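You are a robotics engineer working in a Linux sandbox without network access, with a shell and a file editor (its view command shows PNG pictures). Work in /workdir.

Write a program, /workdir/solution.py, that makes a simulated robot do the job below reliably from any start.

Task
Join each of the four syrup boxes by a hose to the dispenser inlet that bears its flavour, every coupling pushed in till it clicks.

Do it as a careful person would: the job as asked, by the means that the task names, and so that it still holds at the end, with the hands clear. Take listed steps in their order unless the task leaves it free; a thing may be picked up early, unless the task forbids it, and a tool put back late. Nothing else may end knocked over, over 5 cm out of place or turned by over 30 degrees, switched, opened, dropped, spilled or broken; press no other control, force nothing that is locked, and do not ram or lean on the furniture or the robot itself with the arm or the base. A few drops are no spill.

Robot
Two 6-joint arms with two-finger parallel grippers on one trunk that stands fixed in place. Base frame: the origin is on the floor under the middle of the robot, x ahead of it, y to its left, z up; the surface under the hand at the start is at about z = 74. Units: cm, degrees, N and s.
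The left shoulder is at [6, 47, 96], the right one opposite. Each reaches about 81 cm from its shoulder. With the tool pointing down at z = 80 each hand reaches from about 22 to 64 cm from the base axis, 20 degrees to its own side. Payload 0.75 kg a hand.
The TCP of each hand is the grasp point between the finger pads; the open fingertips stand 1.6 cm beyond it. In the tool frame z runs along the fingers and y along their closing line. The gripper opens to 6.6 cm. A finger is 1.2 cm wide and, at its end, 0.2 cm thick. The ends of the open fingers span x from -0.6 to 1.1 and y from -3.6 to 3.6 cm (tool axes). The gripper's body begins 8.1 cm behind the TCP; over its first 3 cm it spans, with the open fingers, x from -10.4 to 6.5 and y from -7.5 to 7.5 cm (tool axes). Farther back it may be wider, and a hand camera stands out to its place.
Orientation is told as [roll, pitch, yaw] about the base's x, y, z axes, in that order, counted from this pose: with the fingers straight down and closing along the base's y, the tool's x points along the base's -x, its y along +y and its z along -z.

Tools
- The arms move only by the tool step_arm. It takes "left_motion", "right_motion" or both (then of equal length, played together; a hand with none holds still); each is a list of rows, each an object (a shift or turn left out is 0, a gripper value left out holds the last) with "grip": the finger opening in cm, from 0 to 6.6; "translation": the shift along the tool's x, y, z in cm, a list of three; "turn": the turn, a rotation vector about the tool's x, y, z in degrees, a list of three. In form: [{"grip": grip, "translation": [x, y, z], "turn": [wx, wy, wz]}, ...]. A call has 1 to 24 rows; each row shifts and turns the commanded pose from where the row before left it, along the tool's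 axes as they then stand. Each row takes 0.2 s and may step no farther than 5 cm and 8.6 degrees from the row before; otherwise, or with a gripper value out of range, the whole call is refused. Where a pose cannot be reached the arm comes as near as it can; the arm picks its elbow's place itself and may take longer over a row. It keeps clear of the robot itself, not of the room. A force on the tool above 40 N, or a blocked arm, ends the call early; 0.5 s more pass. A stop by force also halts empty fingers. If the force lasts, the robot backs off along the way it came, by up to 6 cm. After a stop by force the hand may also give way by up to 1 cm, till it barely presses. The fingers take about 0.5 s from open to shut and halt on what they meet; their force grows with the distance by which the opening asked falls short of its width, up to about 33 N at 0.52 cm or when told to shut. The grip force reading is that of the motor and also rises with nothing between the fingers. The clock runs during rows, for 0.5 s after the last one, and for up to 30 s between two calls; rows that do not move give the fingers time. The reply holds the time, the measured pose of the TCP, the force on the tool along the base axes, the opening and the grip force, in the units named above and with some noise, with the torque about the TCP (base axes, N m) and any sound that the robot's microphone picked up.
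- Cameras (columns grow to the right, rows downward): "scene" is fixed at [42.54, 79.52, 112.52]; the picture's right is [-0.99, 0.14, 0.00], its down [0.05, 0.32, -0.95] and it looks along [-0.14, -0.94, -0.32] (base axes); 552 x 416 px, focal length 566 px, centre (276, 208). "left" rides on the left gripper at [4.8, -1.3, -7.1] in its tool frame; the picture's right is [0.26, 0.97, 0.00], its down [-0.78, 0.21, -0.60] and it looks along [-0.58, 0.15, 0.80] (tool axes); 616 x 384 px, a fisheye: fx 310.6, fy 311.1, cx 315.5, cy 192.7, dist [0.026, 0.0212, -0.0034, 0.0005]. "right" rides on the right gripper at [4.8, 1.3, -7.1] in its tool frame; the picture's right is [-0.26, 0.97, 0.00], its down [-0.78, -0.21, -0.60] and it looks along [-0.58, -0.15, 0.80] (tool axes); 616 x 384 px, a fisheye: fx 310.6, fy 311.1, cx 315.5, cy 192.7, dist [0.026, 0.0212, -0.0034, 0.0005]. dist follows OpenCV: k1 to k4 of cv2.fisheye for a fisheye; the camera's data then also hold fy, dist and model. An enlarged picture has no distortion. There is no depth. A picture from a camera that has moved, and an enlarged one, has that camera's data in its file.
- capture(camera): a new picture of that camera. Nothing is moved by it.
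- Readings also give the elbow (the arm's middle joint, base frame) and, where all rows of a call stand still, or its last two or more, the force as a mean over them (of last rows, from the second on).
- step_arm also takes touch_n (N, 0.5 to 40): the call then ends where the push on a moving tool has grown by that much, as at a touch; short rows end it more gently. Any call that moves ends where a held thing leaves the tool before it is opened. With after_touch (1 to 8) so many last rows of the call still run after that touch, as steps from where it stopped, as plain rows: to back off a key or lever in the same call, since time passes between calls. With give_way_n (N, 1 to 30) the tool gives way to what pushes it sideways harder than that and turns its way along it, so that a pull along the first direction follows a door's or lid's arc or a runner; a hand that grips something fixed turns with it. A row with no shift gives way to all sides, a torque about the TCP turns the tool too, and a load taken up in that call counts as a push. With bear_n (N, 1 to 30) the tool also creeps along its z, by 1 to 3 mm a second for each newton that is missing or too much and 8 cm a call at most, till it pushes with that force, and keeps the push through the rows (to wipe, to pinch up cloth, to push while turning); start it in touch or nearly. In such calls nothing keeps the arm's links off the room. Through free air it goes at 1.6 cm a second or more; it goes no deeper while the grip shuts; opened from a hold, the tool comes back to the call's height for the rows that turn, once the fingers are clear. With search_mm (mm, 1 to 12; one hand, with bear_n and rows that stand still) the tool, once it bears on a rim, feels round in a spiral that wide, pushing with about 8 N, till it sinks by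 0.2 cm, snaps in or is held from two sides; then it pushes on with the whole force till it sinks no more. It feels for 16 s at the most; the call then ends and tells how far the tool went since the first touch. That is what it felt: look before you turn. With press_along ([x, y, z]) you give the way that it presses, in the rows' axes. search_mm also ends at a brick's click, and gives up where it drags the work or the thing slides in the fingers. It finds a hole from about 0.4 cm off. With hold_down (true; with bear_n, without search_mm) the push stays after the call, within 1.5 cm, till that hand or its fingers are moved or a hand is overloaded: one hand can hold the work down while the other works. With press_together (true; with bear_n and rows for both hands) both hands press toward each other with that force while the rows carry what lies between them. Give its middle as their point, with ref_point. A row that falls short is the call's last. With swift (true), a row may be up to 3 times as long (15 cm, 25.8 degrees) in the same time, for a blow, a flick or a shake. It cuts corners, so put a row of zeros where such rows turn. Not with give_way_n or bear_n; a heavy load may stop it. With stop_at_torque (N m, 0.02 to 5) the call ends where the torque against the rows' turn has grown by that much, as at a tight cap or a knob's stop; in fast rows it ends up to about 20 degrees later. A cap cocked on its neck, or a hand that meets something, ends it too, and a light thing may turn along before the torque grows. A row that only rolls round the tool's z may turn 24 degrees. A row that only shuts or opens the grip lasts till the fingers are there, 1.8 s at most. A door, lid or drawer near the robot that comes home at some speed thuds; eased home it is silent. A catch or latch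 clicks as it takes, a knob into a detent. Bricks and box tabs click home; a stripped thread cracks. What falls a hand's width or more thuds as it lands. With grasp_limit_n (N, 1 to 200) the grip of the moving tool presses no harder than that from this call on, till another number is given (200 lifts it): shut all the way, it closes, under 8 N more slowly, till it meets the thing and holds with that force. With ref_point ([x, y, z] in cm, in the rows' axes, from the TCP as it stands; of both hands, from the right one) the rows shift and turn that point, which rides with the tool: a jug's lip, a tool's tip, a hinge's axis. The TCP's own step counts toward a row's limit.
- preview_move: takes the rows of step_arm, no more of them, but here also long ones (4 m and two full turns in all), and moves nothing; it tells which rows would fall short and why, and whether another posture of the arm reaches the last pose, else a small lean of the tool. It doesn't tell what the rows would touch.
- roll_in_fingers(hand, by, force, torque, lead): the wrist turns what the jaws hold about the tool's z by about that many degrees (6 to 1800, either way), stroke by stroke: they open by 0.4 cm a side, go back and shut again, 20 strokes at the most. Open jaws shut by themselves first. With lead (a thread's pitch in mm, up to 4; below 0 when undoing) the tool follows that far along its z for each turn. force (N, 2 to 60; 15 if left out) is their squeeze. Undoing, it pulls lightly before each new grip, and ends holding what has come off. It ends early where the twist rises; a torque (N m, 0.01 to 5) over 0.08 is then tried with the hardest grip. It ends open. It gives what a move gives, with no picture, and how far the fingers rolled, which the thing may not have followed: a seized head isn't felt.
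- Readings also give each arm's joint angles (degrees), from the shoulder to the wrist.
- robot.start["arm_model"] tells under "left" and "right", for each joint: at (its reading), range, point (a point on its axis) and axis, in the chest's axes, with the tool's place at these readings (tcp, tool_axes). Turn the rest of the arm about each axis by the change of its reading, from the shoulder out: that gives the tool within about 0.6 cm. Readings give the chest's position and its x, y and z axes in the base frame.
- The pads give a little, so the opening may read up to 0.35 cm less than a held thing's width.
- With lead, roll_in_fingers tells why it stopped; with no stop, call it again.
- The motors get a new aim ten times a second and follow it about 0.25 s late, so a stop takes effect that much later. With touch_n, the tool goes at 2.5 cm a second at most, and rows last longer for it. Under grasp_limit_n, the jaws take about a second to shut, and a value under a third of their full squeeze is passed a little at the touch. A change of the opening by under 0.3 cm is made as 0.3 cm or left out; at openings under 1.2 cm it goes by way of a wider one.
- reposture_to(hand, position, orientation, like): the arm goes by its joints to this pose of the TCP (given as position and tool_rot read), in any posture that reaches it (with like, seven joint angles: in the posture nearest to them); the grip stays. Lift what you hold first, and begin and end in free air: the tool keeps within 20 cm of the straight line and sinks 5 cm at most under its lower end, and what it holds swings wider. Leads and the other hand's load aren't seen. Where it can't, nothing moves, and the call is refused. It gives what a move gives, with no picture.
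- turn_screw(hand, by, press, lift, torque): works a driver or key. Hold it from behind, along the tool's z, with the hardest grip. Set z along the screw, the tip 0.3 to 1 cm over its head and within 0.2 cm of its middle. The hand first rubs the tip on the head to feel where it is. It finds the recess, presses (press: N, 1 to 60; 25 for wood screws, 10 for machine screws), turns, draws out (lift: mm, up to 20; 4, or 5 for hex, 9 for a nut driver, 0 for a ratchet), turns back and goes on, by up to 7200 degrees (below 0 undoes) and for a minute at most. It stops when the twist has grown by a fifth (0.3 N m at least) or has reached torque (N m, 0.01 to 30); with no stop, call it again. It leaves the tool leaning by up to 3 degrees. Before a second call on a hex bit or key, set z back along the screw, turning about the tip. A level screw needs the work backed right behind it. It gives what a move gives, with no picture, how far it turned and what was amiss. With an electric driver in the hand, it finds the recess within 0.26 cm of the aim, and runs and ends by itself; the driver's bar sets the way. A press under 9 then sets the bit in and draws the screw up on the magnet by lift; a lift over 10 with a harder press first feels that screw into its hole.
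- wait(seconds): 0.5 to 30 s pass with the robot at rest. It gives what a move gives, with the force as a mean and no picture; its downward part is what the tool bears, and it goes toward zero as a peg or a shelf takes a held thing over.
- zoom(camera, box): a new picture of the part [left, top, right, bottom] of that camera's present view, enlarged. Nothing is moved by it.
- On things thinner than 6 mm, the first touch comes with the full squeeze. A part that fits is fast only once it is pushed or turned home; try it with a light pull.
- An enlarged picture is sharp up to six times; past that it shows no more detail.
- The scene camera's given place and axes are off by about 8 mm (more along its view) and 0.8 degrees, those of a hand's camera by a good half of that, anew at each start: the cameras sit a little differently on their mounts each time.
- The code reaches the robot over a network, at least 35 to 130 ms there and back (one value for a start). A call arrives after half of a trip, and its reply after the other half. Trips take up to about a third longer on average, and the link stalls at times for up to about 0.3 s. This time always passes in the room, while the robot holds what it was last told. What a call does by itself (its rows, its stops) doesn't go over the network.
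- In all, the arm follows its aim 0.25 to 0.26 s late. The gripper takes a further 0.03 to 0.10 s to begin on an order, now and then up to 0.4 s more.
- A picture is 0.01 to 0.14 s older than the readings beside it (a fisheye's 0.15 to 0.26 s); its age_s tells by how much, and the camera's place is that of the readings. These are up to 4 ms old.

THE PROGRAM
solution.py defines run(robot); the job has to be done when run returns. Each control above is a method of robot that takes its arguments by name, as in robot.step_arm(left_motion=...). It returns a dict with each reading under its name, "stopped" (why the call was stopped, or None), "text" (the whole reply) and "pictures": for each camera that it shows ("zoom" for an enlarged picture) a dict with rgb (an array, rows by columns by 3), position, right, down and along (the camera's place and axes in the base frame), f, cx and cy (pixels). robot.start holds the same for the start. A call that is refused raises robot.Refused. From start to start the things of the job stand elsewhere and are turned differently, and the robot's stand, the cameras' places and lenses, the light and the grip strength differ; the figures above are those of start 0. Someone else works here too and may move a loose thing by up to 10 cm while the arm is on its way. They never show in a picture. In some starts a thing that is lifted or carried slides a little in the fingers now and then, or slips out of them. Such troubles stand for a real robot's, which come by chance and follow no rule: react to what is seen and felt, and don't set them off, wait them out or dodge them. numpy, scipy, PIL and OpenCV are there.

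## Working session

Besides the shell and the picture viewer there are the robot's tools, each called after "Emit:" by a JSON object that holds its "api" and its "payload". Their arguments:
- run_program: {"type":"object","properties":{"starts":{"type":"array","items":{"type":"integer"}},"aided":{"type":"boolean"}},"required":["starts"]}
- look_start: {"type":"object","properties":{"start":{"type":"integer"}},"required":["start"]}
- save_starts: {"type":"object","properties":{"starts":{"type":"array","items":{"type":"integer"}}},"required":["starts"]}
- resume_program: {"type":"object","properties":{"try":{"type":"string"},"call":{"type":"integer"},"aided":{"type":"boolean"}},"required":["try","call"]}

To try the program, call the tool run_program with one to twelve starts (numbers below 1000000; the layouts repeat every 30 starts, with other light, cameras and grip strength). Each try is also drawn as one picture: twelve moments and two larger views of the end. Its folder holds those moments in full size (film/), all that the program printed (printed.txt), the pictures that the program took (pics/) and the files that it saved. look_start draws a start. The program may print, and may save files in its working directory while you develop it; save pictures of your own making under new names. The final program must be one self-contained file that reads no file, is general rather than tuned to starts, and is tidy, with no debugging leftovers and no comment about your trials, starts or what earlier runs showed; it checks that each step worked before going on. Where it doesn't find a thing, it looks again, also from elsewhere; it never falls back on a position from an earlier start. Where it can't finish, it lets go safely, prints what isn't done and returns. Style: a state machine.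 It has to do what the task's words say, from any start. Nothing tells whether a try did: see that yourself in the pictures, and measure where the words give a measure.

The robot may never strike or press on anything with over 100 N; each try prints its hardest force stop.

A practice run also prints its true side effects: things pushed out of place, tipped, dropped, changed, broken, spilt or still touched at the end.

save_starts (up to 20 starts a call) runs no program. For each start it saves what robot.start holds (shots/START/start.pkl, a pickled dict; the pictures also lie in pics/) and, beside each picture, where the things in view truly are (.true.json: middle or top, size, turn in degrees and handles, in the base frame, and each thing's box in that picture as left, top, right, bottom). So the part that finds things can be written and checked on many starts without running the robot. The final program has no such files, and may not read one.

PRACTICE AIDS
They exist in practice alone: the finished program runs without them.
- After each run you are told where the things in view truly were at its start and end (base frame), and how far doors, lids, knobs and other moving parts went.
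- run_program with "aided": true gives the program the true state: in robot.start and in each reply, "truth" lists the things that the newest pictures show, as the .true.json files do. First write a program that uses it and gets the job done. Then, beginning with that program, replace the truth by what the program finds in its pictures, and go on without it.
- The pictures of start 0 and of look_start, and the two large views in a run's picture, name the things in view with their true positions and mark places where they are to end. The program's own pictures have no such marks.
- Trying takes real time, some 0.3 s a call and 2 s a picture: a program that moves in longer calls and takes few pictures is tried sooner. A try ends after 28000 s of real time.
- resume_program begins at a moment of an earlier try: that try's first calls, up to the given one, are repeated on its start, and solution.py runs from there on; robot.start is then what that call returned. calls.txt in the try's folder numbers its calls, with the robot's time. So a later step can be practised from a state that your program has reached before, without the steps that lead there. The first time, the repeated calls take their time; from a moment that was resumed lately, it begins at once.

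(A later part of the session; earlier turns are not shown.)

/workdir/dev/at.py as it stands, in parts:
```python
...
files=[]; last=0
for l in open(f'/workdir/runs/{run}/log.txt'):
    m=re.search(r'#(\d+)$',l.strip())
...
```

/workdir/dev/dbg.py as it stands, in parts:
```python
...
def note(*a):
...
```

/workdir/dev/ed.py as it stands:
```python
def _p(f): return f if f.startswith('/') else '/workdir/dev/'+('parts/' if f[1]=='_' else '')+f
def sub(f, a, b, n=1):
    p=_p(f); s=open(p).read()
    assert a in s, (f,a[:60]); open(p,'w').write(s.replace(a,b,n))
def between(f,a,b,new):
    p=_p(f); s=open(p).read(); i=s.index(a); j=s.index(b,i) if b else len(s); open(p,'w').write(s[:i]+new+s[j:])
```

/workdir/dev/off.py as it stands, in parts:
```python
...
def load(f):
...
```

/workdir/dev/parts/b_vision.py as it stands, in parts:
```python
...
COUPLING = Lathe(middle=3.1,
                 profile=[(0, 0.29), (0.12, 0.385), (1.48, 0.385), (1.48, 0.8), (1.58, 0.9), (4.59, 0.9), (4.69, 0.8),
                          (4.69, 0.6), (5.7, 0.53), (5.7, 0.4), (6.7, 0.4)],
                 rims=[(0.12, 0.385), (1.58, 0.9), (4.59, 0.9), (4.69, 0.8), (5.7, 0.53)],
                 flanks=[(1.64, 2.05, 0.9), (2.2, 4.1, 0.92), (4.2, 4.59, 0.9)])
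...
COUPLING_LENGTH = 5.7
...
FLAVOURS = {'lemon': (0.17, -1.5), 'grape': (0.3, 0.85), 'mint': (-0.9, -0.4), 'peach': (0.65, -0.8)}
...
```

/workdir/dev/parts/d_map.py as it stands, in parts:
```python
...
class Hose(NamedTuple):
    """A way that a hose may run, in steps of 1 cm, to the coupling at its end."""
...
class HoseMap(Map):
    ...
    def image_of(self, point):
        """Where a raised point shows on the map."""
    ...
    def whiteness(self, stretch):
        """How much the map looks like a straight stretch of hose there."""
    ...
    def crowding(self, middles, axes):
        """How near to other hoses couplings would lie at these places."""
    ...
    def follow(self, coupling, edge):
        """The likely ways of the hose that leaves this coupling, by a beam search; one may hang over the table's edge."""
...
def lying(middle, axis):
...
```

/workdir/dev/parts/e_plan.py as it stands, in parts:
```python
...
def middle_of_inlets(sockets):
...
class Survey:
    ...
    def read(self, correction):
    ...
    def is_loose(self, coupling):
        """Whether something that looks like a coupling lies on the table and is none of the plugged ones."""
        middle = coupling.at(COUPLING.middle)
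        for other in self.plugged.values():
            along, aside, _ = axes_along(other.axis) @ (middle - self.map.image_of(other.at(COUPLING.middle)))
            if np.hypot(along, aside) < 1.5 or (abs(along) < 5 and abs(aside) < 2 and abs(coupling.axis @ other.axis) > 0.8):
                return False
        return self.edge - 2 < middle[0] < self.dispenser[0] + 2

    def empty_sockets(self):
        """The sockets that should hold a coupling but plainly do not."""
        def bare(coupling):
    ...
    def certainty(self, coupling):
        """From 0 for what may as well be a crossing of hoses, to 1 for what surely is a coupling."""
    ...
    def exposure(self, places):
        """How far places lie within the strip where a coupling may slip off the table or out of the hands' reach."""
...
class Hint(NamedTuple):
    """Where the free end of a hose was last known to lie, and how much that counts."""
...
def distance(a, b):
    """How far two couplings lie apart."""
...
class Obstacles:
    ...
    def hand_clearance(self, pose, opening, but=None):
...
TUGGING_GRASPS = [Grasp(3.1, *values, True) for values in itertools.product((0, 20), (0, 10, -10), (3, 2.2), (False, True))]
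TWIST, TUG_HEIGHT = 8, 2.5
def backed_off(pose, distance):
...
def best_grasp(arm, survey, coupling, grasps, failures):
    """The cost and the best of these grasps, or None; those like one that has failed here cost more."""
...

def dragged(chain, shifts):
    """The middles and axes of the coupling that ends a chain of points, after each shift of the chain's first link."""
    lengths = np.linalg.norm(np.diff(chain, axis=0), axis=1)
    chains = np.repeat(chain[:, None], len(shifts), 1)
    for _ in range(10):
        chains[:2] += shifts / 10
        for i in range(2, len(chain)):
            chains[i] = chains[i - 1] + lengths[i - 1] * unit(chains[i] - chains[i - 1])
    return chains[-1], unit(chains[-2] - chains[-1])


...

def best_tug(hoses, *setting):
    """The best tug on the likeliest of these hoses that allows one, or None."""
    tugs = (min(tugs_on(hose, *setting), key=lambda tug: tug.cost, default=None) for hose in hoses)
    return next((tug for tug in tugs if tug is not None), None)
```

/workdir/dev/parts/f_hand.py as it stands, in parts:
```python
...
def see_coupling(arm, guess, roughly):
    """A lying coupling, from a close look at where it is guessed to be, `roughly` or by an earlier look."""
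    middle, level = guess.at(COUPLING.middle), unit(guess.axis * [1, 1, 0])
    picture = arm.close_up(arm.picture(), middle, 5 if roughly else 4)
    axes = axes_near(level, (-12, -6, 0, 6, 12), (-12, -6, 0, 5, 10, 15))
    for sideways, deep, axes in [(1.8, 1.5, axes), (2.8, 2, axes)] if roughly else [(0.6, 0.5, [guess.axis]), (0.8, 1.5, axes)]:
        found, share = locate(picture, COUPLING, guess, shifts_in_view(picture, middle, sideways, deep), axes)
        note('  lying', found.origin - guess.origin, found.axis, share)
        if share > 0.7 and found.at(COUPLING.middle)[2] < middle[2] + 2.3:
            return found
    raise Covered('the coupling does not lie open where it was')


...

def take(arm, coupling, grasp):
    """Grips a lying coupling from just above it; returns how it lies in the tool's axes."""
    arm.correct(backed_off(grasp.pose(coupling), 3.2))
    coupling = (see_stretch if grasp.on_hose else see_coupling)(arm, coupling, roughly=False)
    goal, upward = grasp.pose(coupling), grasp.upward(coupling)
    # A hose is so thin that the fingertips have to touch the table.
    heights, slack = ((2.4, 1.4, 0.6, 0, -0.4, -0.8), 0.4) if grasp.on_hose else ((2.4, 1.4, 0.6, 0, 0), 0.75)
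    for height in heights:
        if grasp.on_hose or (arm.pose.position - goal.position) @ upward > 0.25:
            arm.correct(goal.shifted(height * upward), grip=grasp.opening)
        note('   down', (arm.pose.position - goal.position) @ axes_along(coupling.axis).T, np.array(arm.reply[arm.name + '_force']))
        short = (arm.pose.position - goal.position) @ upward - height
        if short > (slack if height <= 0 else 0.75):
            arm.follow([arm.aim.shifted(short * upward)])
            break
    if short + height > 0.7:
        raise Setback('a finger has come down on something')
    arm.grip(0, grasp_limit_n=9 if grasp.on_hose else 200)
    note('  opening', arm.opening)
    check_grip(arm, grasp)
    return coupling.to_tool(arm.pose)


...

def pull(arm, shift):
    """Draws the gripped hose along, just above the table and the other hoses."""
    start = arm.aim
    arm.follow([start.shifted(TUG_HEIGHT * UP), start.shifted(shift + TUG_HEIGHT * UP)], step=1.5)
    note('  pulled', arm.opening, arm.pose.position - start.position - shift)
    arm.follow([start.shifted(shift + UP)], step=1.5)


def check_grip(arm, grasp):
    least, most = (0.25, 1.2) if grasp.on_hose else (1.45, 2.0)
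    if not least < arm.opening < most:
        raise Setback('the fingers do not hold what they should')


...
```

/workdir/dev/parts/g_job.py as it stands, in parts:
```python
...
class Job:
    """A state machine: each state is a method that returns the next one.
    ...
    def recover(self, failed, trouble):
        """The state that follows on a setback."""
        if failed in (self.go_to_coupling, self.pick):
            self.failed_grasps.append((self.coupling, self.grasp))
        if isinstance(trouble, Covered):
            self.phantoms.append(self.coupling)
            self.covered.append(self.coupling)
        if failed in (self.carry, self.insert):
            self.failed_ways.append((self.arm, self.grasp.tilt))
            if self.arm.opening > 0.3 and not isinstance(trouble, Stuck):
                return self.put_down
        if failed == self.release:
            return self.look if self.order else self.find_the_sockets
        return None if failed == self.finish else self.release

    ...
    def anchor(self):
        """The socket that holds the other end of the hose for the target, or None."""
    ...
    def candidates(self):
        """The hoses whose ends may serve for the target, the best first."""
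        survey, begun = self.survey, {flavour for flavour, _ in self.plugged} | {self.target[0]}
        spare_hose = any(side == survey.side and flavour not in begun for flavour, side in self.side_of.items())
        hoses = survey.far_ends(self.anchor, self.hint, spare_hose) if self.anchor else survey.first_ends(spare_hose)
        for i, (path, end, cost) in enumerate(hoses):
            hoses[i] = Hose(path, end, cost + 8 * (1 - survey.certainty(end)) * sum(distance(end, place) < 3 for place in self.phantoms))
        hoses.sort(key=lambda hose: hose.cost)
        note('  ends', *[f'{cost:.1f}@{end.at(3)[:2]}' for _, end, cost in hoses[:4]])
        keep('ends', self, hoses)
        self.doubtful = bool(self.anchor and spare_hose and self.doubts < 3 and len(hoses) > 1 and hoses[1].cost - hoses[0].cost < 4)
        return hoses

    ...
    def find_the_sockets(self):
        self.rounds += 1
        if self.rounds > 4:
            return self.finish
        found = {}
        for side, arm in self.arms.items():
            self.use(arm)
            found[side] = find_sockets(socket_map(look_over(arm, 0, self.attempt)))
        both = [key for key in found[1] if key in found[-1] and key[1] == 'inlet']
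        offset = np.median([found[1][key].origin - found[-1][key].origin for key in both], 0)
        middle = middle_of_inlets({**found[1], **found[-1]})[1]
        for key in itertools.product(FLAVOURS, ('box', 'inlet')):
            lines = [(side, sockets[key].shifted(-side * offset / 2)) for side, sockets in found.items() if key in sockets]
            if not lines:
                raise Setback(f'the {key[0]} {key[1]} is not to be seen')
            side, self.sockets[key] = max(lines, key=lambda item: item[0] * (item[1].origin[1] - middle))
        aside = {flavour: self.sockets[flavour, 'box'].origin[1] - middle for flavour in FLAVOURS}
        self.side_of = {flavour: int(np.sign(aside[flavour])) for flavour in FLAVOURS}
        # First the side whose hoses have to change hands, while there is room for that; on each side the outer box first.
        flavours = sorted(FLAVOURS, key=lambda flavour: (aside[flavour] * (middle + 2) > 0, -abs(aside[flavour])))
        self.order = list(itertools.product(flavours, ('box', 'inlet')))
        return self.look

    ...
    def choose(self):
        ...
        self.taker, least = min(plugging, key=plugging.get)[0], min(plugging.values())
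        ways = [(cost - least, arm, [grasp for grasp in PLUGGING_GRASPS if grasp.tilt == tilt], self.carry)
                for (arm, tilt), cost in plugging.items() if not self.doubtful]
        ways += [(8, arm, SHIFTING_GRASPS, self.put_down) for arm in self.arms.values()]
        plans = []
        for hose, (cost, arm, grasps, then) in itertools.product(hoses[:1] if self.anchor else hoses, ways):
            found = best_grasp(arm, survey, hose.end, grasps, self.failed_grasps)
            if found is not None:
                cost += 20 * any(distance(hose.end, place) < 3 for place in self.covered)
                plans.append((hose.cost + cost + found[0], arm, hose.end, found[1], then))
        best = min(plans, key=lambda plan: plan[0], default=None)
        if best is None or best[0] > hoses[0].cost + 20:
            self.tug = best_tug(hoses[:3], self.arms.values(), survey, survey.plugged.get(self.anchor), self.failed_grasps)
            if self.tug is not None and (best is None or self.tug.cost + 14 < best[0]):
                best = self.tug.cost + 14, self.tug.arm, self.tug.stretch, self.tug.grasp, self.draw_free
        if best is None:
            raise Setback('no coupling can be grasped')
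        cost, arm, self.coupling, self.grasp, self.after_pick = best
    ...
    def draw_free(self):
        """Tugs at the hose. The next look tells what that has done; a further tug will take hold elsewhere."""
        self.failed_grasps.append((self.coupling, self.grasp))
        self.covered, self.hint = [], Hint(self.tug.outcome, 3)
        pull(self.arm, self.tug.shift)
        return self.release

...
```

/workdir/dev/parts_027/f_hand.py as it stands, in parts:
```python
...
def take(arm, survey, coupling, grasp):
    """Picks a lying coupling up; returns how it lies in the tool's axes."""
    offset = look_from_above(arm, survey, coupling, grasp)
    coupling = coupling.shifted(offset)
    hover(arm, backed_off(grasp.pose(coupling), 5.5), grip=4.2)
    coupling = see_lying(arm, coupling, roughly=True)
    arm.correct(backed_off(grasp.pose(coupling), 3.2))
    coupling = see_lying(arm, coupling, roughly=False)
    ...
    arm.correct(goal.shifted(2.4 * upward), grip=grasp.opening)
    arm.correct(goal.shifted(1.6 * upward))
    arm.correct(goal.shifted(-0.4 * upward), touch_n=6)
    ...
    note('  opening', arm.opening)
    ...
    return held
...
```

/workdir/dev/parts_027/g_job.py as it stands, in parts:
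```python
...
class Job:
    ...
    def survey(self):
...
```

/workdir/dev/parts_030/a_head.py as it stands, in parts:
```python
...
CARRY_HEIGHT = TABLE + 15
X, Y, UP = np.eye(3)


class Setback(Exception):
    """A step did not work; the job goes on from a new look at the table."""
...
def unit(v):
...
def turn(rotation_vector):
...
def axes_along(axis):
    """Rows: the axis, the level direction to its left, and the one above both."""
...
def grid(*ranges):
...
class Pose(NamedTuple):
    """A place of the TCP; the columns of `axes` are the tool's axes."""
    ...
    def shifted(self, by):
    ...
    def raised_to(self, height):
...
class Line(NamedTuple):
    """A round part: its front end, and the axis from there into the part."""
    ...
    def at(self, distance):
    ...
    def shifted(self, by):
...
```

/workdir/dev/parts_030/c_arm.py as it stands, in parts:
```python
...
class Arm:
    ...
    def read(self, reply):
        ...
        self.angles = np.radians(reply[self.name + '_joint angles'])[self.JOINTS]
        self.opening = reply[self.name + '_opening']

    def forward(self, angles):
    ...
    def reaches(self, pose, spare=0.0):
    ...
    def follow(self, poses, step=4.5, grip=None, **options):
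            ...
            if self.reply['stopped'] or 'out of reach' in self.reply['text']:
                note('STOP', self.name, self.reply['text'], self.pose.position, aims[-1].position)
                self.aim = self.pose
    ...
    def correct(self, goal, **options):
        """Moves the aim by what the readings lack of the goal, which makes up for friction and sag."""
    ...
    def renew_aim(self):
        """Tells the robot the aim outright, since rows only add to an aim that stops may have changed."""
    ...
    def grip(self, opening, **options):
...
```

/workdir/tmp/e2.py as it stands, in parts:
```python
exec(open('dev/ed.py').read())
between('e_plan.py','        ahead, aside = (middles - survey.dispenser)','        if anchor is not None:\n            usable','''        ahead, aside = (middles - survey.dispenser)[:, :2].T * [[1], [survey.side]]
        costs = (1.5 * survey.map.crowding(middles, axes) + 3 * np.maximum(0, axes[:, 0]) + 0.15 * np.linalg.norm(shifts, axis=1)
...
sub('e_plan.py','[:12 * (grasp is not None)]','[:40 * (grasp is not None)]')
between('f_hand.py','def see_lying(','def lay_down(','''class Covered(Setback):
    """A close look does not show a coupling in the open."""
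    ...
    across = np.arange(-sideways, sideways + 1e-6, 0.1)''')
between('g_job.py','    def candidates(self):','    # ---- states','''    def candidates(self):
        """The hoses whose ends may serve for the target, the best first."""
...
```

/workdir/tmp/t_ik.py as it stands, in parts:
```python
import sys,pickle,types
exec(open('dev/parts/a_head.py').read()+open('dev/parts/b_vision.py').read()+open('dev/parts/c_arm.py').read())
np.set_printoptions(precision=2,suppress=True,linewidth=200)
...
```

View /workdir/tmp/v.png

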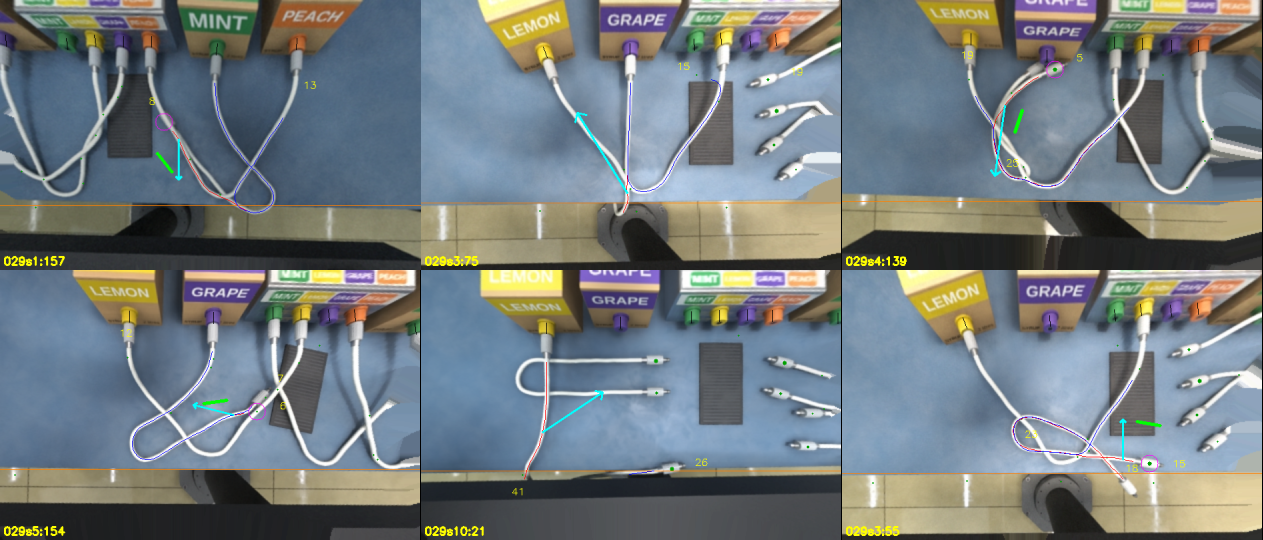

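```bash
cd /workdir; cat > tmp/e3.py <<'E'
exec(open('dev/ed.py').read())
between('e_plan.py','def dragged(','def best_tug(','''def dragged(chain, shifts, turns):
    """The middles and axes of the coupling that ends a chain of points, after each shift and turn of the first link."""
    links = np.diff(chain, axis=0)
    chains = np.repeat(chain[:, None], len(shifts), 1)
    for share in np.linspace(0.1, 1, 10):
        chains[0] = chain[0] + share * shifts
        chains[1] = chains[0] + turn(share * turns[:, None] * UP) @ links[0]
        for i in range(2, len(chain)):
            chains[i] = chains[i - 1] + np.linalg.norm(links[i - 1]) * unit(chains[i] - chains[i - 1])
    return chains[-1], unit(chains[-2] - chains[-1])


class Tug(NamedTuple):
    """A pull on a stretch of hose, by a shift and a turn, which should bring the hose's end to the `outcome`."""
    cost: float
    arm: Arm
    stretch: Line
    grasp: Grasp
    shift: np.ndarray
    rotation: np.ndarray
    outcome: Line


def tugs_on(hose, arms, survey, anchor, failures):
    """Yields ways to tug at a hose; `anchor` is the coupling at its far end, if that is plugged in."""
    chain = np.vstack([hose.path, hose.end.at(COUPLING.middle)]) * LEVEL
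    for i in range(2 if anchor is None else 14, len(chain) - 3, 2):
        stretch = lying(chain[i], unit(chain[i - 2] - chain[i + 2]))
        if chain[i, 0] < survey.edge + 1 or survey.map.whiteness(stretch) < 0.5:
            continue
        places = chain[i] + grid(*[np.arange(-22, 23, 2.0)] * 2, [0])
        ahead, aside = (places - survey.dispenser)[:, :2].T
        usable, turns = (survey.exposure(places) < 3) & (ahead < -9) & (np.abs(aside) < 52), np.zeros(len(places))
        if anchor is not None:
            # The plugged part has to stay slack; a short one swings about its socket.
            now, then = (points - anchor.at(COUPLING_LENGTH) * LEVEL for points in (chain[i], places))
            usable &= np.abs(np.linalg.norm(then, axis=1) - 0.68 * min(i, 28)) < 0.2 * i
            turns = np.arctan2(np.cross(now, then)[:, 2], then @ now) * np.clip((36 - i) / 12, 0, 1)
        shifts = places - chain[i]
        middles, axes = dragged(np.vstack([chain[i], chain[i + 4:-2:4], chain[-1]]), shifts, turns)
        ahead, aside = (middles - survey.dispenser)[:, :2].T
        costs = (1.5 * survey.map.crowding(middles, axes) + 3 * np.maximum(0, axes[:, 0]) + 0.15 * np.linalg.norm(shifts, axis=1)
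                 + survey.exposure(middles - 2 * X) + np.maximum(0, ahead + 12) + np.maximum(0, abs(survey.side * aside - 15) - 25)
                 + np.maximum(0, 8 - np.linalg.norm(middles - chain[-1], axis=1)) + 0.12 * (len(chain) - i))
        for arm in arms:
            cost, grasp = best_grasp(arm, survey, stretch, TUGGING_GRASPS, failures) or (0, None)
            for k in np.flatnonzero(usable)[np.argsort(costs[usable])][:40 if grasp else 0]:
                pose, rotation = grasp.pose(stretch), turn(turns[k] * UP)
                pose = Pose(pose.position + shifts[k], rotation @ pose.axes)
                if (all(arm.reaches(each, spare=1) for each in (pose, pose.raised_to(CARRY_HEIGHT + 2)))
                        and survey.obstacles.hand_clearance(pose, 3.4) > 2):
                    yield Tug(hose.cost + cost + costs[k], arm, stretch, grasp, shifts[k], rotation, lying(middles[k], axes[k]))
                    break


''')
sub('a_head.py','X, Y, UP = np.eye(3)\n','X, Y, UP = np.eye(3)\nLEVEL = X + Y\n')
between('f_hand.py','def pull(','def check_grip(','''def pull(arm, tug):
    """Draws the gripped hose along, just above the table and the other hoses."""
    goal = Pose(arm.aim.position + tug.shift, tug.rotation @ arm.aim.axes)
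    arm.follow([arm.aim.shifted(TUG_HEIGHT * UP), goal.shifted(TUG_HEIGHT * UP)], step=1.5)
    note('  pulled', arm.opening, arm.pose.position - goal.position)
    arm.follow([goal.shifted(UP)], step=1.5)


''')
sub('g_job.py','pull(self.arm, self.tug.shift)','pull(self.arm, self.tug)')
E
python3 tmp/e3.py; sed -i 's/\* \[1, 1, 0\]/* LEVEL/g' dev/parts/*.py; python3 tmp/t43.py 029s3:75 029s10:21 | cut -c1-150; grep -l "resume\|pickle.load" tmp/x*.py dev/*.py; head -5 runs/029_start1/calls.txt | cut -c1-200; for s in 1:157 3:75 4:139 5:154 10:21; do d=runs/029_start${s%:*}; grep -B1 "survey s0*${s#*:}" $d/log.txt; done
```

```text
029s3:75 ('grape', 'inlet') [10.9, 14.6, 19.1, 21.4] 0.2s [(44.8, 'l'), (49.7, 'l'), (53.1, 'l'), (55.2, 'l')] Grasp(place=3.1, tilt=0, roll=0, openin
029s10:21 ('lemon', 'inlet') [24.5, 25.6, 41.1, 47.4] 0.1s [(63.0, 'l')] Grasp(place=3.1, tilt=20, roll=0, opening=3, backward=False, on_hose=True)
dev/cal0.py
dev/errs.py
dev/fit0.py
dev/geo1.py
dev/off.py
dev/res.py
dev/show.py
dev/stiff.py
dev/stiff2.py
dev/stiff3.py
dev/stiff4.py
dev/truecam.py
1 2.2 s step_arm
2 4.5 s step_arm
3 4.6 s capture
4 4.8 s capture
5 6.3 s step_arm
[627] look #156
  survey s157 #157
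[358] look #74
  survey s075 #75
[544] look #138
  survey s139 #139
[632] look #153
  survey s154 #154
[102] look #20
  survey s021 #21
```

```bash
cd /workdir; cat dev/res.py; for s in 1:627 3:358 4:544 5:632 10:102; do d=runs/029_start${s%:*}; awk -v t=${s#*:} '$2>t-3 && $2<t+1' $d/calls.txt | tr '\n' ';'; echo; done
```

```text
def resumed(robot, name, shot):
    now = robot.start
    robot.start = pickle.load(open(f'/workdir/shots/{shot}/start.pkl', 'rb'))
    arm = Arm(robot, name); arm.read(now); arm.aim = arm.pose
    return arm
def heard(arm):
    return (arm.reply['stopped'] or '')[:62], [l for l in arm.reply['text'].split('\n') if l.startswith('heard')]
def torques(arm):
    J = arm.forward(arm.angles)[1]
    return J.T @ np.r_[arm.reply[arm.name + '_force'], 100 * np.array(arm.reply[arm.name + '_torque'])] / 100
481 624.2 s step_arm;482 625.1 s step_arm;483 627.1 s step_arm;
263 355.6 s step_arm;264 357.6 s step_arm;
408 541.1 s step_arm;409 542.2 s step_arm;410 544.2 s step_arm;
504 629.4 s step_arm;505 630.1 s step_arm;506 632.1 s step_arm;
82 99.2 s step_arm;83 100.2 s step_arm;84 102.2 s step_arm;
```

```bash
cd /workdir; cat > tmp/e4.py <<'E'
exec(open('dev/ed.py').read())
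sub('g_job.py','''        aside = {flavour: self.sockets[flavour, 'box'].origin[1] - middle for flavour in FLAVOURS}
        self.side_of''','''        return self.settle_the_order

    def settle_the_order(self):
        middle = middle_of_inlets(self.sockets)[1]
        aside = {flavour: self.sockets[flavour, 'box'].origin[1] - middle for flavour in FLAVOURS}
        self.side_of''')
E
python3 tmp/e4.py; cat > dev/mkres.py <<'E'
"""mkres.py ROUNDS 029s1:157 ... : builds a solution that resumes at those surveys; prints the resume arguments"""
import sys,re,glob,os
cases={}
for a in sys.argv[2:]:
    run,n=a.split(':'); run=run.replace('s','_start'); L=open(f'/workdir/runs/{run}/log.txt').read().split('\n')
    i=max(i for i,l in enumerate(L) if l.startswith('  survey s') and int(l.split()[1][1:])<=int(n)); f=L[i].split()[1]
    t=next(float(re.match(r'\[(\d+)\]',l).group(1)) for l in L[i::-1] if re.match(r'\[\d+\] look',l))
    C=[l.split() for l in open(f'/workdir/runs/{run}/calls.txt')]; c=min(C,key=lambda c:abs(float(c[1])-t))
    cases[float(c[1])]=(f'/workdir/runs/{run}/{f}.pkl',int(run.split('start')[1])); print(run,c[0],f)
open('/workdir/tmp/xr.py','w').write(f'''
CASES={cases!r}
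Job.MOST_ROUNDS={sys.argv[1]}
def run(robot):
    now=robot.start; f,st=CASES[min(CASES,key=lambda t:abs(t-now['time']))]; d=pickle.load(open(f,'rb'))
    robot.start=pickle.load(open(f'/workdir/shots/{{st%30}}/start.pkl','rb'))
    j=Job(robot)
    for a in j.arms.values(): a.read(now); a.aim=a.pose; a.renew_aim()
    j.sockets={{k:Line(*v) for k,v in d['known'].items()}}; j.plugged=set(d['plugged']); j.corrections[d['side']]=d['correction']
    j.find_the_sockets=j.settle_the_order
    j.run()
''')
os.system('/workdir/dev/build.sh dev/dbg.py tmp/xr.py')
E
python3 dev/mkres.py 4 029s1:157 029s3:75 029s4:139 029s5:154 029s10:21
```

```text
029_start1 483 s157
029_start3 264 s075
029_start4 410 s139
029_start5 506 s154
029_start10 84 s021
```

Emit:
{"api": "resume_program", "payload": {"try": "029_start10", "call": 84, "aided": true}}

```text
start 10: the program ran to its end; ended at 297 s after 123 calls; force stops 1, the hardest at 48 N; side effects: none; picture: runs/031_start10/film.png
truly, at the start (base frame, cm): syrup hose middle [23.5, 16.7, 74.5]; hose coupling middle [21.3, 0.8, 74.9], turned -178.0 degrees; hose coupling middle [27.6, 1.1, 74.9], turned -180.0 degrees; syrup hose middle [37.2, 19.4, 74.5]; hose coupling middle [34.0, 3.6, 74.9], turned 179.0 degrees; hose coupling middle [40.4, 3.6, 74.9], turned 177.0 degrees; syrup hose middle [25.1, -42.8, 74.7]; hose coupling middle [22.8, -26.5, 74.9], turned -2.0 degrees; hose coupling middle [29.4, -27.7, 74.9], turned -1.0 degrees; syrup hose middle [32.8, -36.8, 74.7]; hose coupling middle [33.5, -21.0, 74.9], turned -18.0 degrees; hose coupling middle [39.9, -21.9, 74.9], turned 164.0 degrees; drip mat middle [35.6, -10.0, 74.2], turned -91.0 degrees; mint syrup box middle [57.9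, -30.0, 79.7], turned -90.0 degrees; grape syrup box middle [56.7, 10.2, 79.7], turned -91.0 degrees; syrup dispenser middle [57.9, -10.0, 89.0], turned -90.0 degrees
truly, at the end (base frame, cm): syrup hose middle [21.7, 21.2, 74.7]; hose coupling middle [18.7, 0.5, 74.9], turned -171.0 degrees; hose coupling middle [42.7, 23.7, 78.2], turned 88.0 degrees; syrup hose middle [37.2, 19.4, 74.5]; hose coupling middle [34.0, 3.6, 74.9], turned 179.0 degrees; hose coupling middle [40.4, 3.6, 74.9], turned 177.0 degrees; syrup hose middle [25.1, -42.8, 74.7]; hose coupling middle [22.8, -26.5, 74.9], turned -2.0 degrees; hose coupling middle [29.4, -27.7, 74.9], turned -1.0 degrees; syrup hose middle [32.8, -36.8, 74.7]; hose coupling middle [33.5, -21.0, 74.9], turned -18.0 degrees; hose coupling middle [39.9, -21.9, 74.9], turned 164.0 degrees; peach syrup box middle [57.9, -43.5, 79.7], turned -90.0 degrees; mint syrup box middle [57.9, -30.0, 79.7], turned -90.0 degrees; lemon syrup box middle [55.7, 23.8, 79.7], turned -90.0 degrees; drip mat middle [35.6, -10.0, 74.2], turned -91.0 degrees
rounds 5 setbacks 4 plugged 1
Not done: no coupling has clicked into the lemon inlet.
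Not done: no coupling has clicked into the grape box.
Not done: no coupling has clicked into the grape inlet.
Not done: no coupling has clicked into the mint box.
Not done: no coupling has clicked into the mint inlet.
Not done: no coupling has clicked into the peach box.
Not done: no coupling has clicked into the peach inlet.
```

Emit:
{"api": "resume_program", "payload": {"try": "029_start1", "call": 483, "aided": true}}

```text
start 1: the program ran to its end; ended at 786 s after 107 calls; force stops 1, the hardest at 62 N; side effects: none; picture: runs/032_start1/film.png
truly, at the start (base frame, cm): syrup hose middle [29.7, 13.8, 74.5]; hose coupling middle [27.5, -2.1, 74.9], turned -178.0 degrees; hose coupling middle [33.9, -1.7, 74.9], turned -180.0 degrees; syrup hose middle [46.6, 16.6, 74.5]; hose coupling middle [39.8, 2.3, 74.9], turned 161.0 degrees; hose coupling middle [45.9, 0.3, 74.9], turned 161.0 degrees; syrup hose middle [29.7, -43.0, 74.8]; hose coupling middle [27.9, -26.8, 74.9], turned -3.0 degrees; hose coupling middle [33.9, -27.7, 74.9], turned -14.0 degrees; syrup hose middle [38.3, -37.1, 74.5]; hose coupling middle [40.9, -20.9, 74.9], turned 164.0 degrees; hose coupling middle [47.0, -23.9, 74.9], turned 160.0 degrees; drip mat middle [40.5, -11.5, 74.2], turned -89.0 degrees; grape syrup box middle [62.9, 9.0, 79.7], turned -90.0 degrees; syrup dispenser middle [62.9, -10.0, 89.0], turned -90.0 degrees; mint syrup box middle [61.9, -29.8, 79.7], turned -93.0 degrees
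truly, at the end (base frame, cm): syrup hose middle [36.2, 5.8, 76.5]; hose coupling middle [49.9, -7.5, 78.2], turned 98.0 degrees; hose coupling middle [49.2, 24.2, 78.2], turned 101.0 degrees; syrup hose middle [35.2, -0.1, 76.1]; hose coupling middle [49.8, -12.4, 78.2], turned 91.0 degrees; hose coupling middle [49.9, 9.0, 78.2], turned 92.0 degrees; syrup hose middle [35.4, -30.5, 76.4]; hose coupling middle [49.9, -17.5, 78.2], turned -89.0 degrees; hose coupling middle [49.9, -43.5, 78.2], turned -88.0 degrees; syrup hose middle [31.4, -32.1, 75.2]; hose coupling middle [40.0, -19.7, 74.9], turned 126.0 degrees; hose coupling middle [48.8, -29.2, 78.2], turned 69.0 degrees; peach syrup box middle [63.0, -43.5, 79.7], turned -90.0 degrees; mint syrup box middle [61.9, -29.8, 79.7], turned -93.0 degrees; drip mat middle [40.6, -11.9, 74.2], turned -88.0 degrees; lemon syrup box middle [62.1, 25.6, 79.7], turned -84.0 degrees
rounds 5 setbacks 4 plugged 7
Not done: no coupling has clicked into the mint inlet.
```

```bash
cd /workdir; head -60 runs/031_start10/log.txt | cut -c1-210; echo; head -64 runs/032_start1/log.txt | cut -c1-210
```

```text
[104] settle_the_order #0
[104] look #0
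  camera left [-0.33  0.27  0.69] 1.00 #1
  survey s002 #2
[117] choose #2
  ends 22.5@[-16.8   30.07] 26.1@[18.16  0.39] 38.2@[44.86 -5.35] 45.8@[39.75  3.79] #2
SETBACK choose it is not clear which coupling ends the hose #2
[117] release #2
[121] look #2
  survey s003 #3
[131] choose #3
  ends 24.1@[-16.49  30.39] 24.2@[18.06  0.51] 41.6@[16.77 31.07] 42.1@[32.42 25.91] #3
  target ('lemon', 'inlet') {('left', 25): np.float64(2.4), ('left', 35): np.float64(1.7), ('right', 25): np.float64(0.0), ('right', 35): np.float64(0.0)} #3
  plan 79.59 left L([22.09 26.94 74.9 ] [ 0.97 -0.24  0.  ]) Grasp(place=3.1, tilt=20, roll=0, opening=3, backward=False, on_hose=True) draw_free doubtful #3
  judge  #3
[131] go_to_coupling #4
  above 0 0 [ 1.4 -0.4  0. ] 0.86 #4
  stretch [-0.05 -0.19  0.  ] 0.92 #5
[150] pick #6
  stretch [-0.01 -0.04  0.  ] 0.89 #6
   down [-0.25  0.19  1.92] [ 5.3 -2.8 -3.8] #7
   down [ 0.17 -0.03  1.71] [ 1.9  0.  -0.2] #7
   down [-0.08 -0.06  0.77] [-1.1  1.1  2.3] #7
   down [-0.15 -0.04 -0.06] [-1.6  2.5  1.9] #7
   down [-0.14 -0.06 -0.09] [-2.6  2.6 12.9] #7
   down [-0.13 -0.06 -0.1 ] [-8.7  7.2 31.4] #7
  opening 1.26 #7
SETBACK pick the fingers do not hold what they should #7
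[164] release #7
[168] look #7
  survey s008 #8
[186] choose #8
  ends 26.5@[18.11  0.39] 26.9@[-16.46  29.98] 39.3@[16.5  47.39] 40.7@[ 44.11 -12.61] #8
  target ('lemon', 'inlet') {('left', 25): np.float64(3.5), ('left', 35): np.float64(2.4), ('right', 25): np.float64(0.1), ('right', 35): np.float64(0.0)} #8
  plan 83.79 left L([23.02 27.24 74.9 ] [ 0.98 -0.17  0.  ]) Grasp(place=3.1, tilt=0, roll=0, opening=3, backward=True, on_hose=True) draw_free doubtful #8
  judge  #8
[186] go_to_coupling #9
  above 0 0 [ 1.  -0.8  0. ] 0.76 #9
  stretch [-0.05 -0.3   0.  ] 0.85 #10
[199] pick #11
  stretch [-0.04 -0.11  0.  ] 0.69 #11
   down [-0.13  0.06  2.34] [-3.7  2.4  3. ] #12
   down [ 0.35 -0.08  1.51] [-0.8  1.2  2.5] #12
   down [0.08 0.03 0.57] [-0.5  0.2  1.9] #12
   down [ 0.01 -0.    0.01] [-1.2 -0.3  2.8] #12
   down [ 0.02  0.   -0.05] [-3.   3.9 16.2] #12
STOP left time: 206.8
left_position: [27.0, 25.51, 75.63]
left_tool_rot: [-0.3, 0.0, -17.8]
left_force: [-0.3, 1.0, 5.0]
left_torque: [0.11, -0.07, 0.01]
left_opening: 3.01
left_grasp_force: 0.4
left_joint angles: [45.5, 20.2, 0.0, 131.9, 0.5, 27.9, 27.2]
left_elbow: [17.21, 35.61, 122.12]
right_position: [29.88, -42.04, 103.59]
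right_tool_rot: [0.0, 0.7, -0.1]
right_force: [-0.2, 0.8, 0.2]
right_torque: [0.01, -0.02, -0.01]
right_opening: 6.6

[629] settle_the_order #0
[629] look #0
  camera right [-0.25  0.24  0.36] 1.00 #1
  survey s002 #2
[640] choose #2
  ends 11.3@[ 45.46 -16.76] 12.1@[ 42.66 -44.71] 13.6@[ -4.8  -38.45] 14.1@[ 45.56 -45.72] #2
  target ('mint', 'inlet') {('left', 25): np.float64(3.1), ('left', 35): np.float64(2.5), ('right', 25): np.float64(0.9), ('right', 35): np.float64(0.3)} #2
  plan 14.00 right L([ 48.04 -15.22  74.9 ] [-0.86 -0.51 -0.  ]) Grasp(place=3.3, tilt=25, roll=-10, opening=3.4, backward=False, on_hose=False) carry  #2
  judge true 6.4 WRONG  #2
[640] go_to_coupling #3
  above 0 0 [-0.6  0.2  0. ] 0.88 #3
  lying [ 2.26 -1.57 -1.01] [-0.93 -0.31 -0.2 ] 0.33 #5
  lying [ 1.37 -1.84 -2.55] [-0.88 -0.41 -0.23] 0.34 #6
SETBACK go_to_coupling the coupling does not lie open where it was #6
[648] release #6
[657] look #6
  survey s007 #7
[668] choose #7
  ends 13.1@[ 43.08 -44.21] 13.5@[ -4.42 -38.17] 15.8@[ 45.98 -45.21] 16.9@[ 46.54 -15.77] #7
  target ('mint', 'inlet') {('left', 25): np.float64(3.2), ('left', 35): np.float64(2.6), ('right', 25): np.float64(1.5), ('right', 35): np.float64(0.8)} #7
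  plan 13.78 right L([ 45.53 -45.94  74.9 ] [-0.82  0.58  0.  ]) Grasp(place=3.3, tilt=35, roll=0, opening=3.4, backward=False, on_hose=False) carry  #7
  judge true 9.7 WRONG  #7
[668] go_to_coupling #8
  above 0 0 [0.2 0.6 0. ] 0.99 #8
  lying [0.96 0.52 1.93] [-0.88  0.47 -0.01] 0.29 #10
  lying [ 2.31 -0.11  1.51] [-0.86  0.48  0.18] 0.42 #11
SETBACK go_to_coupling the coupling does not lie open where it was #11
[676] release #11
[686] look #11
  survey s012 #12
[697] choose #12
  ends 6.8@[ 40.51 -19.8 ] 14.3@[ -5.33 -39.39] 14.4@[ 31.91 -25.07] 19.0@[ 45.94 -17.27] #12
  target ('mint', 'inlet') {('left', 25): np.float64(3.2), ('left', 35): np.float64(2.6), ('right', 25): np.float64(0.9), ('right', 35): np.float64(0.3)} #12
  plan 10.14 right L([ 42.94 -18.04  74.9 ] [-0.81 -0.59 -0.  ]) Grasp(place=3.3, tilt=25, roll=-18, opening=3.4, backward=False, on_hose=False) carry  #12
  judge true 0.6  #12
[697] go_to_coupling #13
  above 0 0 [-0.4  0.6  0. ] 0.68 #13
  lying [ 2.82 -1.2  -2.8 ] [-0.84 -0.54  0.03] 0.42 #15
  lying [ 4.37 -0.99 -3.34] [-0.9  -0.44 -0.01] 0.49 #16
SETBACK go_to_coupling the coupling does not lie open where it was #16
[706] release #16
[715] look #16
  survey s017 #17
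[725] choose #17
  ends 14.3@[ -4.91 -38.73] 15.8@[ 47.7  -45.33] 16.1@[ 48.27 -15.71] 21.0@[ 44.14 -16.91] #17
  target ('mint', 'inlet') {('left', 25): np.float64(3.2), ('left', 35): np.float64(2.5), ('right', 25): np.float64(1.3), ('right', 35): np.float64(0.6)} #17
  plan 52.89 right L([ 25.02 -41.56  74.9 ] [0.82 0.57 0.  ]) Grasp(place=3.1, tilt=0, roll=0, opening=3, backward=False, on_hose=True) draw_free  #17
  judge  #17
[725] go_to_coupling #18
  above 0 0 [-1.2  0.4  0. ] 0.75 #18
  stretch [ 0.45 -0.66  0.  ] 0.81 #19
[738] pick #20
  stretch [ 0.12 -0.16  0.  ] 0.80 #20
   down [ 0.06 -0.01  2.49] [1.3 1.3 3.2] #21
   down [-0.03 -0.06  1.29] [1.9 0.3 3.2] #21
   down [-0.29 -0.08  0.49] [-0.7 -0.6  2. ] #21
   down [-0.29  0.05 -0.01] [-2.6 -2.4  1.4] #21
   down [-0.2  -0.02 -0.08] [-7.5 -6.5 35.3] #21
STOP right time: 745.7
left_position: [29.81, 42.08, 103.57]
left_tool_rot: [0.1, 0.9, -0.1]
left_force: [0.1, 0.4, 0.0]
left_torque: [0.02, 0.03, 0.0]
left_opening: 6.6
```

```bash
cd /workdir; cat > tmp/t44.py <<'E'
import glob,re,numpy as np
num=lambda s:[float(x) for x in re.findall(r'-?\d+\.?\d*',s)]
R={}
for f in glob.glob('runs/029*/log.txt')+glob.glob('runs/030*/log.txt'):
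    k=0;rows=[]
    for l in open(f):
        if l.startswith('   down'):
            v=num(l); R.setdefault(k,[]).append((v[2],v[5])); k+=1; rows.append((v[2],v[5]))
        else:
            if rows and (max(r[1] for r in rows)>9 or 'SETBACK' in l): print(f[5:16],rows,l[:50].strip())
            k=0;rows=[]
for k,v in R.items():
    v=np.array(v); print(k,len(v),'z',np.percentile(v[:,0],[2,50,98]).round(2),'F',np.percentile(v[:,1],[2,50,90,98,100]).round(1))
E
python3 tmp/t44.py
```

```text
029_start4/ [(2.15, 4.7), (1.65, 8.1), (1.43, 17.3)] STOP left time: 611.8
029_start2/ [(2.43, 3.0), (1.34, 4.3), (0.7, 3.4), (0.4, 11.1), (0.38, 13.0)] opening 1.65 #57
029_start6/ [(2.35, 1.9), (1.67, 3.0), (1.57, 13.7)] STOP right time: 508.6
029_start6/ [(2.47, 2.5), (1.35, 3.3), (1.15, 11.8), (1.11, 25.7), (0.07, 20.8)] opening 1.66 #124
029_start6/ [(2.28, 2.4), (1.63, 3.7), (1.01, 6.0), (0.71, 17.0), (0.41, 19.9)] opening 1.73 #195
029_start3/ [(0.89, -3.9), (1.09, -3.9), (1.86, 1.7)] SETBACK pick a finger has come down on something #
029_start1/ [(1.52, -1.8), (1.52, -0.3), (1.08, 2.9), (0.63, 8.7), (0.61, 15.2)] opening 1.64 #74
029_start11 [(1.78, 1.8), (1.64, 2.7), (0.82, 4.0), (0.44, 8.4), (0.38, 10.7)] opening 1.68 #225
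029_start0/ [(2.31, 2.2), (1.54, 2.8), (0.83, 3.6), (0.56, 8.6), (0.51, 14.2)] opening 1.68 #87
029_start5/ [(2.44, 2.9), (1.49, 3.4), (0.93, 5.9), (0.58, 11.0), (0.56, 9.7)] opening 1.67 #65
029_start7/ [(1.98, 1.8), (1.35, 4.2), (0.56, 3.0), (0.4, 6.4), (0.39, 9.6)] opening 1.65 #81
029_start7/ [(2.46, 2.6), (1.54, 3.3), (0.75, 2.4), (0.19, 10.0), (0.19, 10.0)] opening 1.68 #105
029_start9/ [(1.86, 2.6), (1.47, 4.2), (0.65, 4.8), (0.31, 6.2), (0.3, 9.2)] opening 1.67 #155
030_start13 [(1.82, 2.5), (1.45, 3.7), (1.03, 5.4), (0.7, 10.3)] SETBACK pick a finger has come down on something #
030_start1/ [(2.3, 2.4), (1.89, 3.2), (1.07, 5.2), (0.69, 10.3), (0.67, 12.1)] opening 1.68 #40
030_start2/ [(2.29, -3.1), (2.18, 0.3)] SETBACK pick a finger has come down on something #
0 130 z [1.11 2.28 2.47] F [-4.   2.   2.8  3.3  4.7]
1 130 z [1.23 1.44 2.24] F [-3.6  2.7  3.8  4.5  8.1]
2 129 z [0.45 0.7  1.49] F [ 0.6  2.9  4.   8.6 17.3]
3 126 z [-0.1   0.11  0.7 ] F [ 1.8  3.4  7.6 11.  25.7]
4 125 z [-0.1   0.08  0.54] F [ 1.7  3.4  7.6 14.7 20.8]
```

```bash
cd /workdir; cat > tmp/e5.py <<'E'
exec(open('dev/ed.py').read())
between('f_hand.py','def take(','    arm.grip(0, grasp_limit_n','''def descend(arm, goal, upward, lowest, opening):
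    """Lowers the fingers in short steps until they touch something or are down; returns their height above the goal."""
    for _ in range(20):
        height = (arm.pose.position - goal.position) @ upward
        note('   down', arm.pose.position - goal.position, arm.force)
        if arm.force @ upward > 7:
            arm.follow([arm.aim.shifted(0.15 * upward)])
            break
        if height < lowest + 0.2:
            break
        arm.correct(goal.shifted(max(lowest, height - (0.55 if height > 0.6 else 0.25)) * upward), grip=opening)
    return height


def take(arm, coupling, grasp):
    """Grips a lying coupling from just above it; returns how it lies in the tool's axes."""
    arm.correct(backed_off(grasp.pose(coupling), 3.2))
    coupling = (see_stretch if grasp.on_hose else see_coupling)(arm, coupling, roughly=False)
    goal, upward = grasp.pose(coupling), grasp.upward(coupling)
    arm.correct(goal.shifted(2.4 * upward), grip=grasp.opening)
    # A hose is so thin that the fingertips have to touch the table.
    if descend(arm, goal, upward, -1.2 if grasp.on_hose else 0, grasp.opening) > 0.75:
        raise Setback('a finger has come down on something')
''')
sub('f_hand.py',"""def descend(arm, goal, upward, lowest, opening):""","""def descend(arm, goal, upward, lowest):""")
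sub('f_hand.py',""" * upward), grip=opening)""",""" * upward))""")
sub('f_hand.py',"""else 0, grasp.opening) > 0.75""","""else 0) > 0.75""")
sub('c_arm.py',"""        self.opening = reply[self.name + '_opening']
""","""        self.opening, self.force = reply[self.name + '_opening'], np.array(reply[self.name + '_force'])
""")
sub('c_arm.py',"""note('STOP', self.name, self.reply['text'], self.pose.position, aims[-1].position)""","""note('STOP', self.name, self.reply['stopped'], self.pose.position, aims[-1].position)""")
sub('e_plan.py',"""        for other in self.plugged.values():
            along, aside, _ = axes_along(other.axis) @ (middle - self.map.image_of(other.at(COUPLING.middle)))
            if np.hypot(along, aside) < 1.5 or (abs(along) < 5 and abs(aside) < 2 and abs(coupling.axis @ other.axis) > 0.8):
                return False
""","""        for other in self.plugged.values():
            along, aside, _ = axes_along(other.axis) @ (middle - self.map.image_of(other.at(COUPLING.middle)))
            alike = abs(along) < 5 and abs(aside) < 2 and abs(coupling.axis @ other.axis) > 0.8
            # Behind a plugged coupling its hose is still raised, and looks as wide as a coupling.
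            behind = 0 < along < 11 and abs(aside) < 1.2 + 0.25 * along and self.certainty(coupling) < 0.4
            if np.hypot(along, aside) < 1.5 or alike or behind:
                return False
""")
between('g_job.py','        for i, (path, end, cost) in enumerate(hoses):','        hoses.sort(','''        for i, (path, end, cost) in enumerate(hoses):
            misses = sum(distance(end, place) < 3 for place in self.phantoms)
            hoses[i] = Hose(path, end, cost + 8 * (1 - survey.certainty(end)) * misses)
''')
sub('g_job.py',"""            self.phantoms.append(self.coupling)
            self.covered.append""","""            self.covered.append""")
sub('g_job.py',"""        self.covered, self.hint = [], Hint(self.tug.outcome, 3)""","""        self.phantoms, self.covered, self.hint = self.phantoms + self.covered, [], Hint(self.tug.outcome, 3)""")
sub('g_job.py',"""                cost += 20 * any(distance(hose.end, place) < 3 for place in self.covered)
""","""                cost += 20 * sum(distance(hose.end, place) < 3 or survey.certainty(hose.end) < 0.4 for place in self.covered)
""")
E
python3 tmp/e5.py; python3 dev/mkres.py 4 029s1:157 029s3:75 029s4:139 029s5:154 029s10:21 >/dev/null
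```

```text
(no output)
```

Emit:
{"api": "resume_program", "payload": {"try": "029_start10", "call": 84}}

```text
start 10: the program ran to its end; ended at 310 s after 130 calls; force stops 0; side effects: none; picture: runs/033_start10/film.png
truly, at the start (base frame, cm): syrup hose middle [23.5, 16.7, 74.5]; hose coupling middle [21.3, 0.8, 74.9], turned -178.0 degrees; hose coupling middle [27.6, 1.1, 74.9], turned -180.0 degrees; syrup hose middle [37.2, 19.4, 74.5]; hose coupling middle [34.0, 3.6, 74.9], turned 179.0 degrees; hose coupling middle [40.4, 3.6, 74.9], turned 177.0 degrees; syrup hose middle [25.1, -42.8, 74.7]; hose coupling middle [22.8, -26.5, 74.9], turned -2.0 degrees; hose coupling middle [29.4, -27.7, 74.9], turned -1.0 degrees; syrup hose middle [32.8, -36.8, 74.7]; hose coupling middle [33.5, -21.0, 74.9], turned -18.0 degrees; hose coupling middle [39.9, -21.9, 74.9], turned 164.0 degrees; drip mat middle [35.6, -10.0, 74.2], turned -91.0 degrees; mint syrup box middle [57.9, -30.0, 79.7], turned -90.0 degrees; grape syrup box middle [56.7, 10.2, 79.7], turned -91.0 degrees; syrup dispenser middle [57.9, -10.0, 89.0], turned -90.0 degrees
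truly, at the end (base frame, cm): syrup hose middle [22.2, 13.4, 75.1]; hose coupling middle [18.3, -10.3, 74.9], turned 178.0 degrees; hose coupling middle [42.7, 23.7, 78.2], turned 90.0 degrees; syrup hose middle [37.2, 19.4, 74.5]; hose coupling middle [34.0, 3.6, 74.9], turned 179.0 degrees; hose coupling middle [40.4, 3.6, 74.9], turned 177.0 degrees; syrup hose middle [25.1, -42.8, 74.7]; hose coupling middle [22.8, -26.5, 74.9], turned -2.0 degrees; hose coupling middle [29.4, -27.7, 74.9], turned -1.0 degrees; syrup hose middle [32.8, -36.8, 74.7]; hose coupling middle [33.5, -21.0, 74.9], turned -18.0 degrees; hose coupling middle [39.9, -21.9, 74.9], turned 164.0 degrees; peach syrup box middle [57.9, -43.5, 79.7], turned -90.0 degrees; mint syrup box middle [57.9, -30.0, 79.7], turned -90.0 degrees; lemon syrup box middle [55.7, 23.8, 79.7], turned -90.0 degrees; drip mat middle [35.6, -10.0, 74.2], turned -91.0 degrees
rounds 5 setbacks 3 plugged 1
Not done: no coupling has clicked into the lemon inlet.
Not done: no coupling has clicked into the grape box.
Not done: no coupling has clicked into the grape inlet.
Not done: no coupling has clicked into the mint box.
Not done: no coupling has clicked into the mint inlet.
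Not done: no coupling has clicked into the peach box.
Not done: no coupling has clicked into the peach inlet.
```

Emit:
{"api": "resume_program", "payload": {"try": "029_start1", "call": 483}}

```text
start 1: the program ran to its end; ended at 839 s after 147 calls; force stops 0; side effects: none; picture: runs/034_start1/film.png
truly, at the start (base frame, cm): syrup hose middle [29.7, 13.8, 74.5]; hose coupling middle [27.5, -2.1, 74.9], turned -178.0 degrees; hose coupling middle [33.9, -1.7, 74.9], turned -180.0 degrees; syrup hose middle [46.6, 16.6, 74.5]; hose coupling middle [39.8, 2.3, 74.9], turned 161.0 degrees; hose coupling middle [45.9, 0.3, 74.9], turned 161.0 degrees; syrup hose middle [29.7, -43.0, 74.8]; hose coupling middle [27.9, -26.8, 74.9], turned -3.0 degrees; hose coupling middle [33.9, -27.7, 74.9], turned -14.0 degrees; syrup hose middle [38.3, -37.1, 74.5]; hose coupling middle [40.9, -20.9, 74.9], turned 164.0 degrees; hose coupling middle [47.0, -23.9, 74.9], turned 160.0 degrees; drip mat middle [40.5, -11.5, 74.2], turned -89.0 degrees; grape syrup box middle [62.9, 9.0, 79.7], turned -90.0 degrees; syrup dispenser middle [62.9, -10.0, 89.0], turned -90.0 degrees; mint syrup box middle [61.9, -29.8, 79.7], turned -93.0 degrees
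truly, at the end (base frame, cm): syrup hose middle [36.2, 5.8, 76.5]; hose coupling middle [49.9, -7.5, 78.2], turned 98.0 degrees; hose coupling middle [49.2, 24.2, 78.2], turned 101.0 degrees; syrup hose middle [35.2, -0.1, 76.1]; hose coupling middle [49.8, -12.4, 78.2], turned 91.0 degrees; hose coupling middle [49.9, 9.0, 78.2], turned 92.0 degrees; syrup hose middle [35.4, -30.9, 76.3]; hose coupling middle [49.9, -17.5, 78.2], turned -88.0 degrees; hose coupling middle [49.9, -43.6, 78.2], turned -86.0 degrees; syrup hose middle [33.0, -33.3, 75.2]; hose coupling middle [43.3, -21.9, 74.9], turned -58.0 degrees; hose coupling middle [48.8, -29.2, 78.2], turned 72.0 degrees; peach syrup box middle [63.0, -43.5, 79.7], turned -90.0 degrees; mint syrup box middle [61.9, -29.8, 79.7], turned -93.0 degrees; drip mat middle [40.6, -11.9, 74.2], turned -88.0 degrees; lemon syrup box middle [62.1, 25.6, 79.7], turned -84.0 degrees
rounds 5 setbacks 4 plugged 7
Not done: no coupling has clicked into the mint inlet.
```

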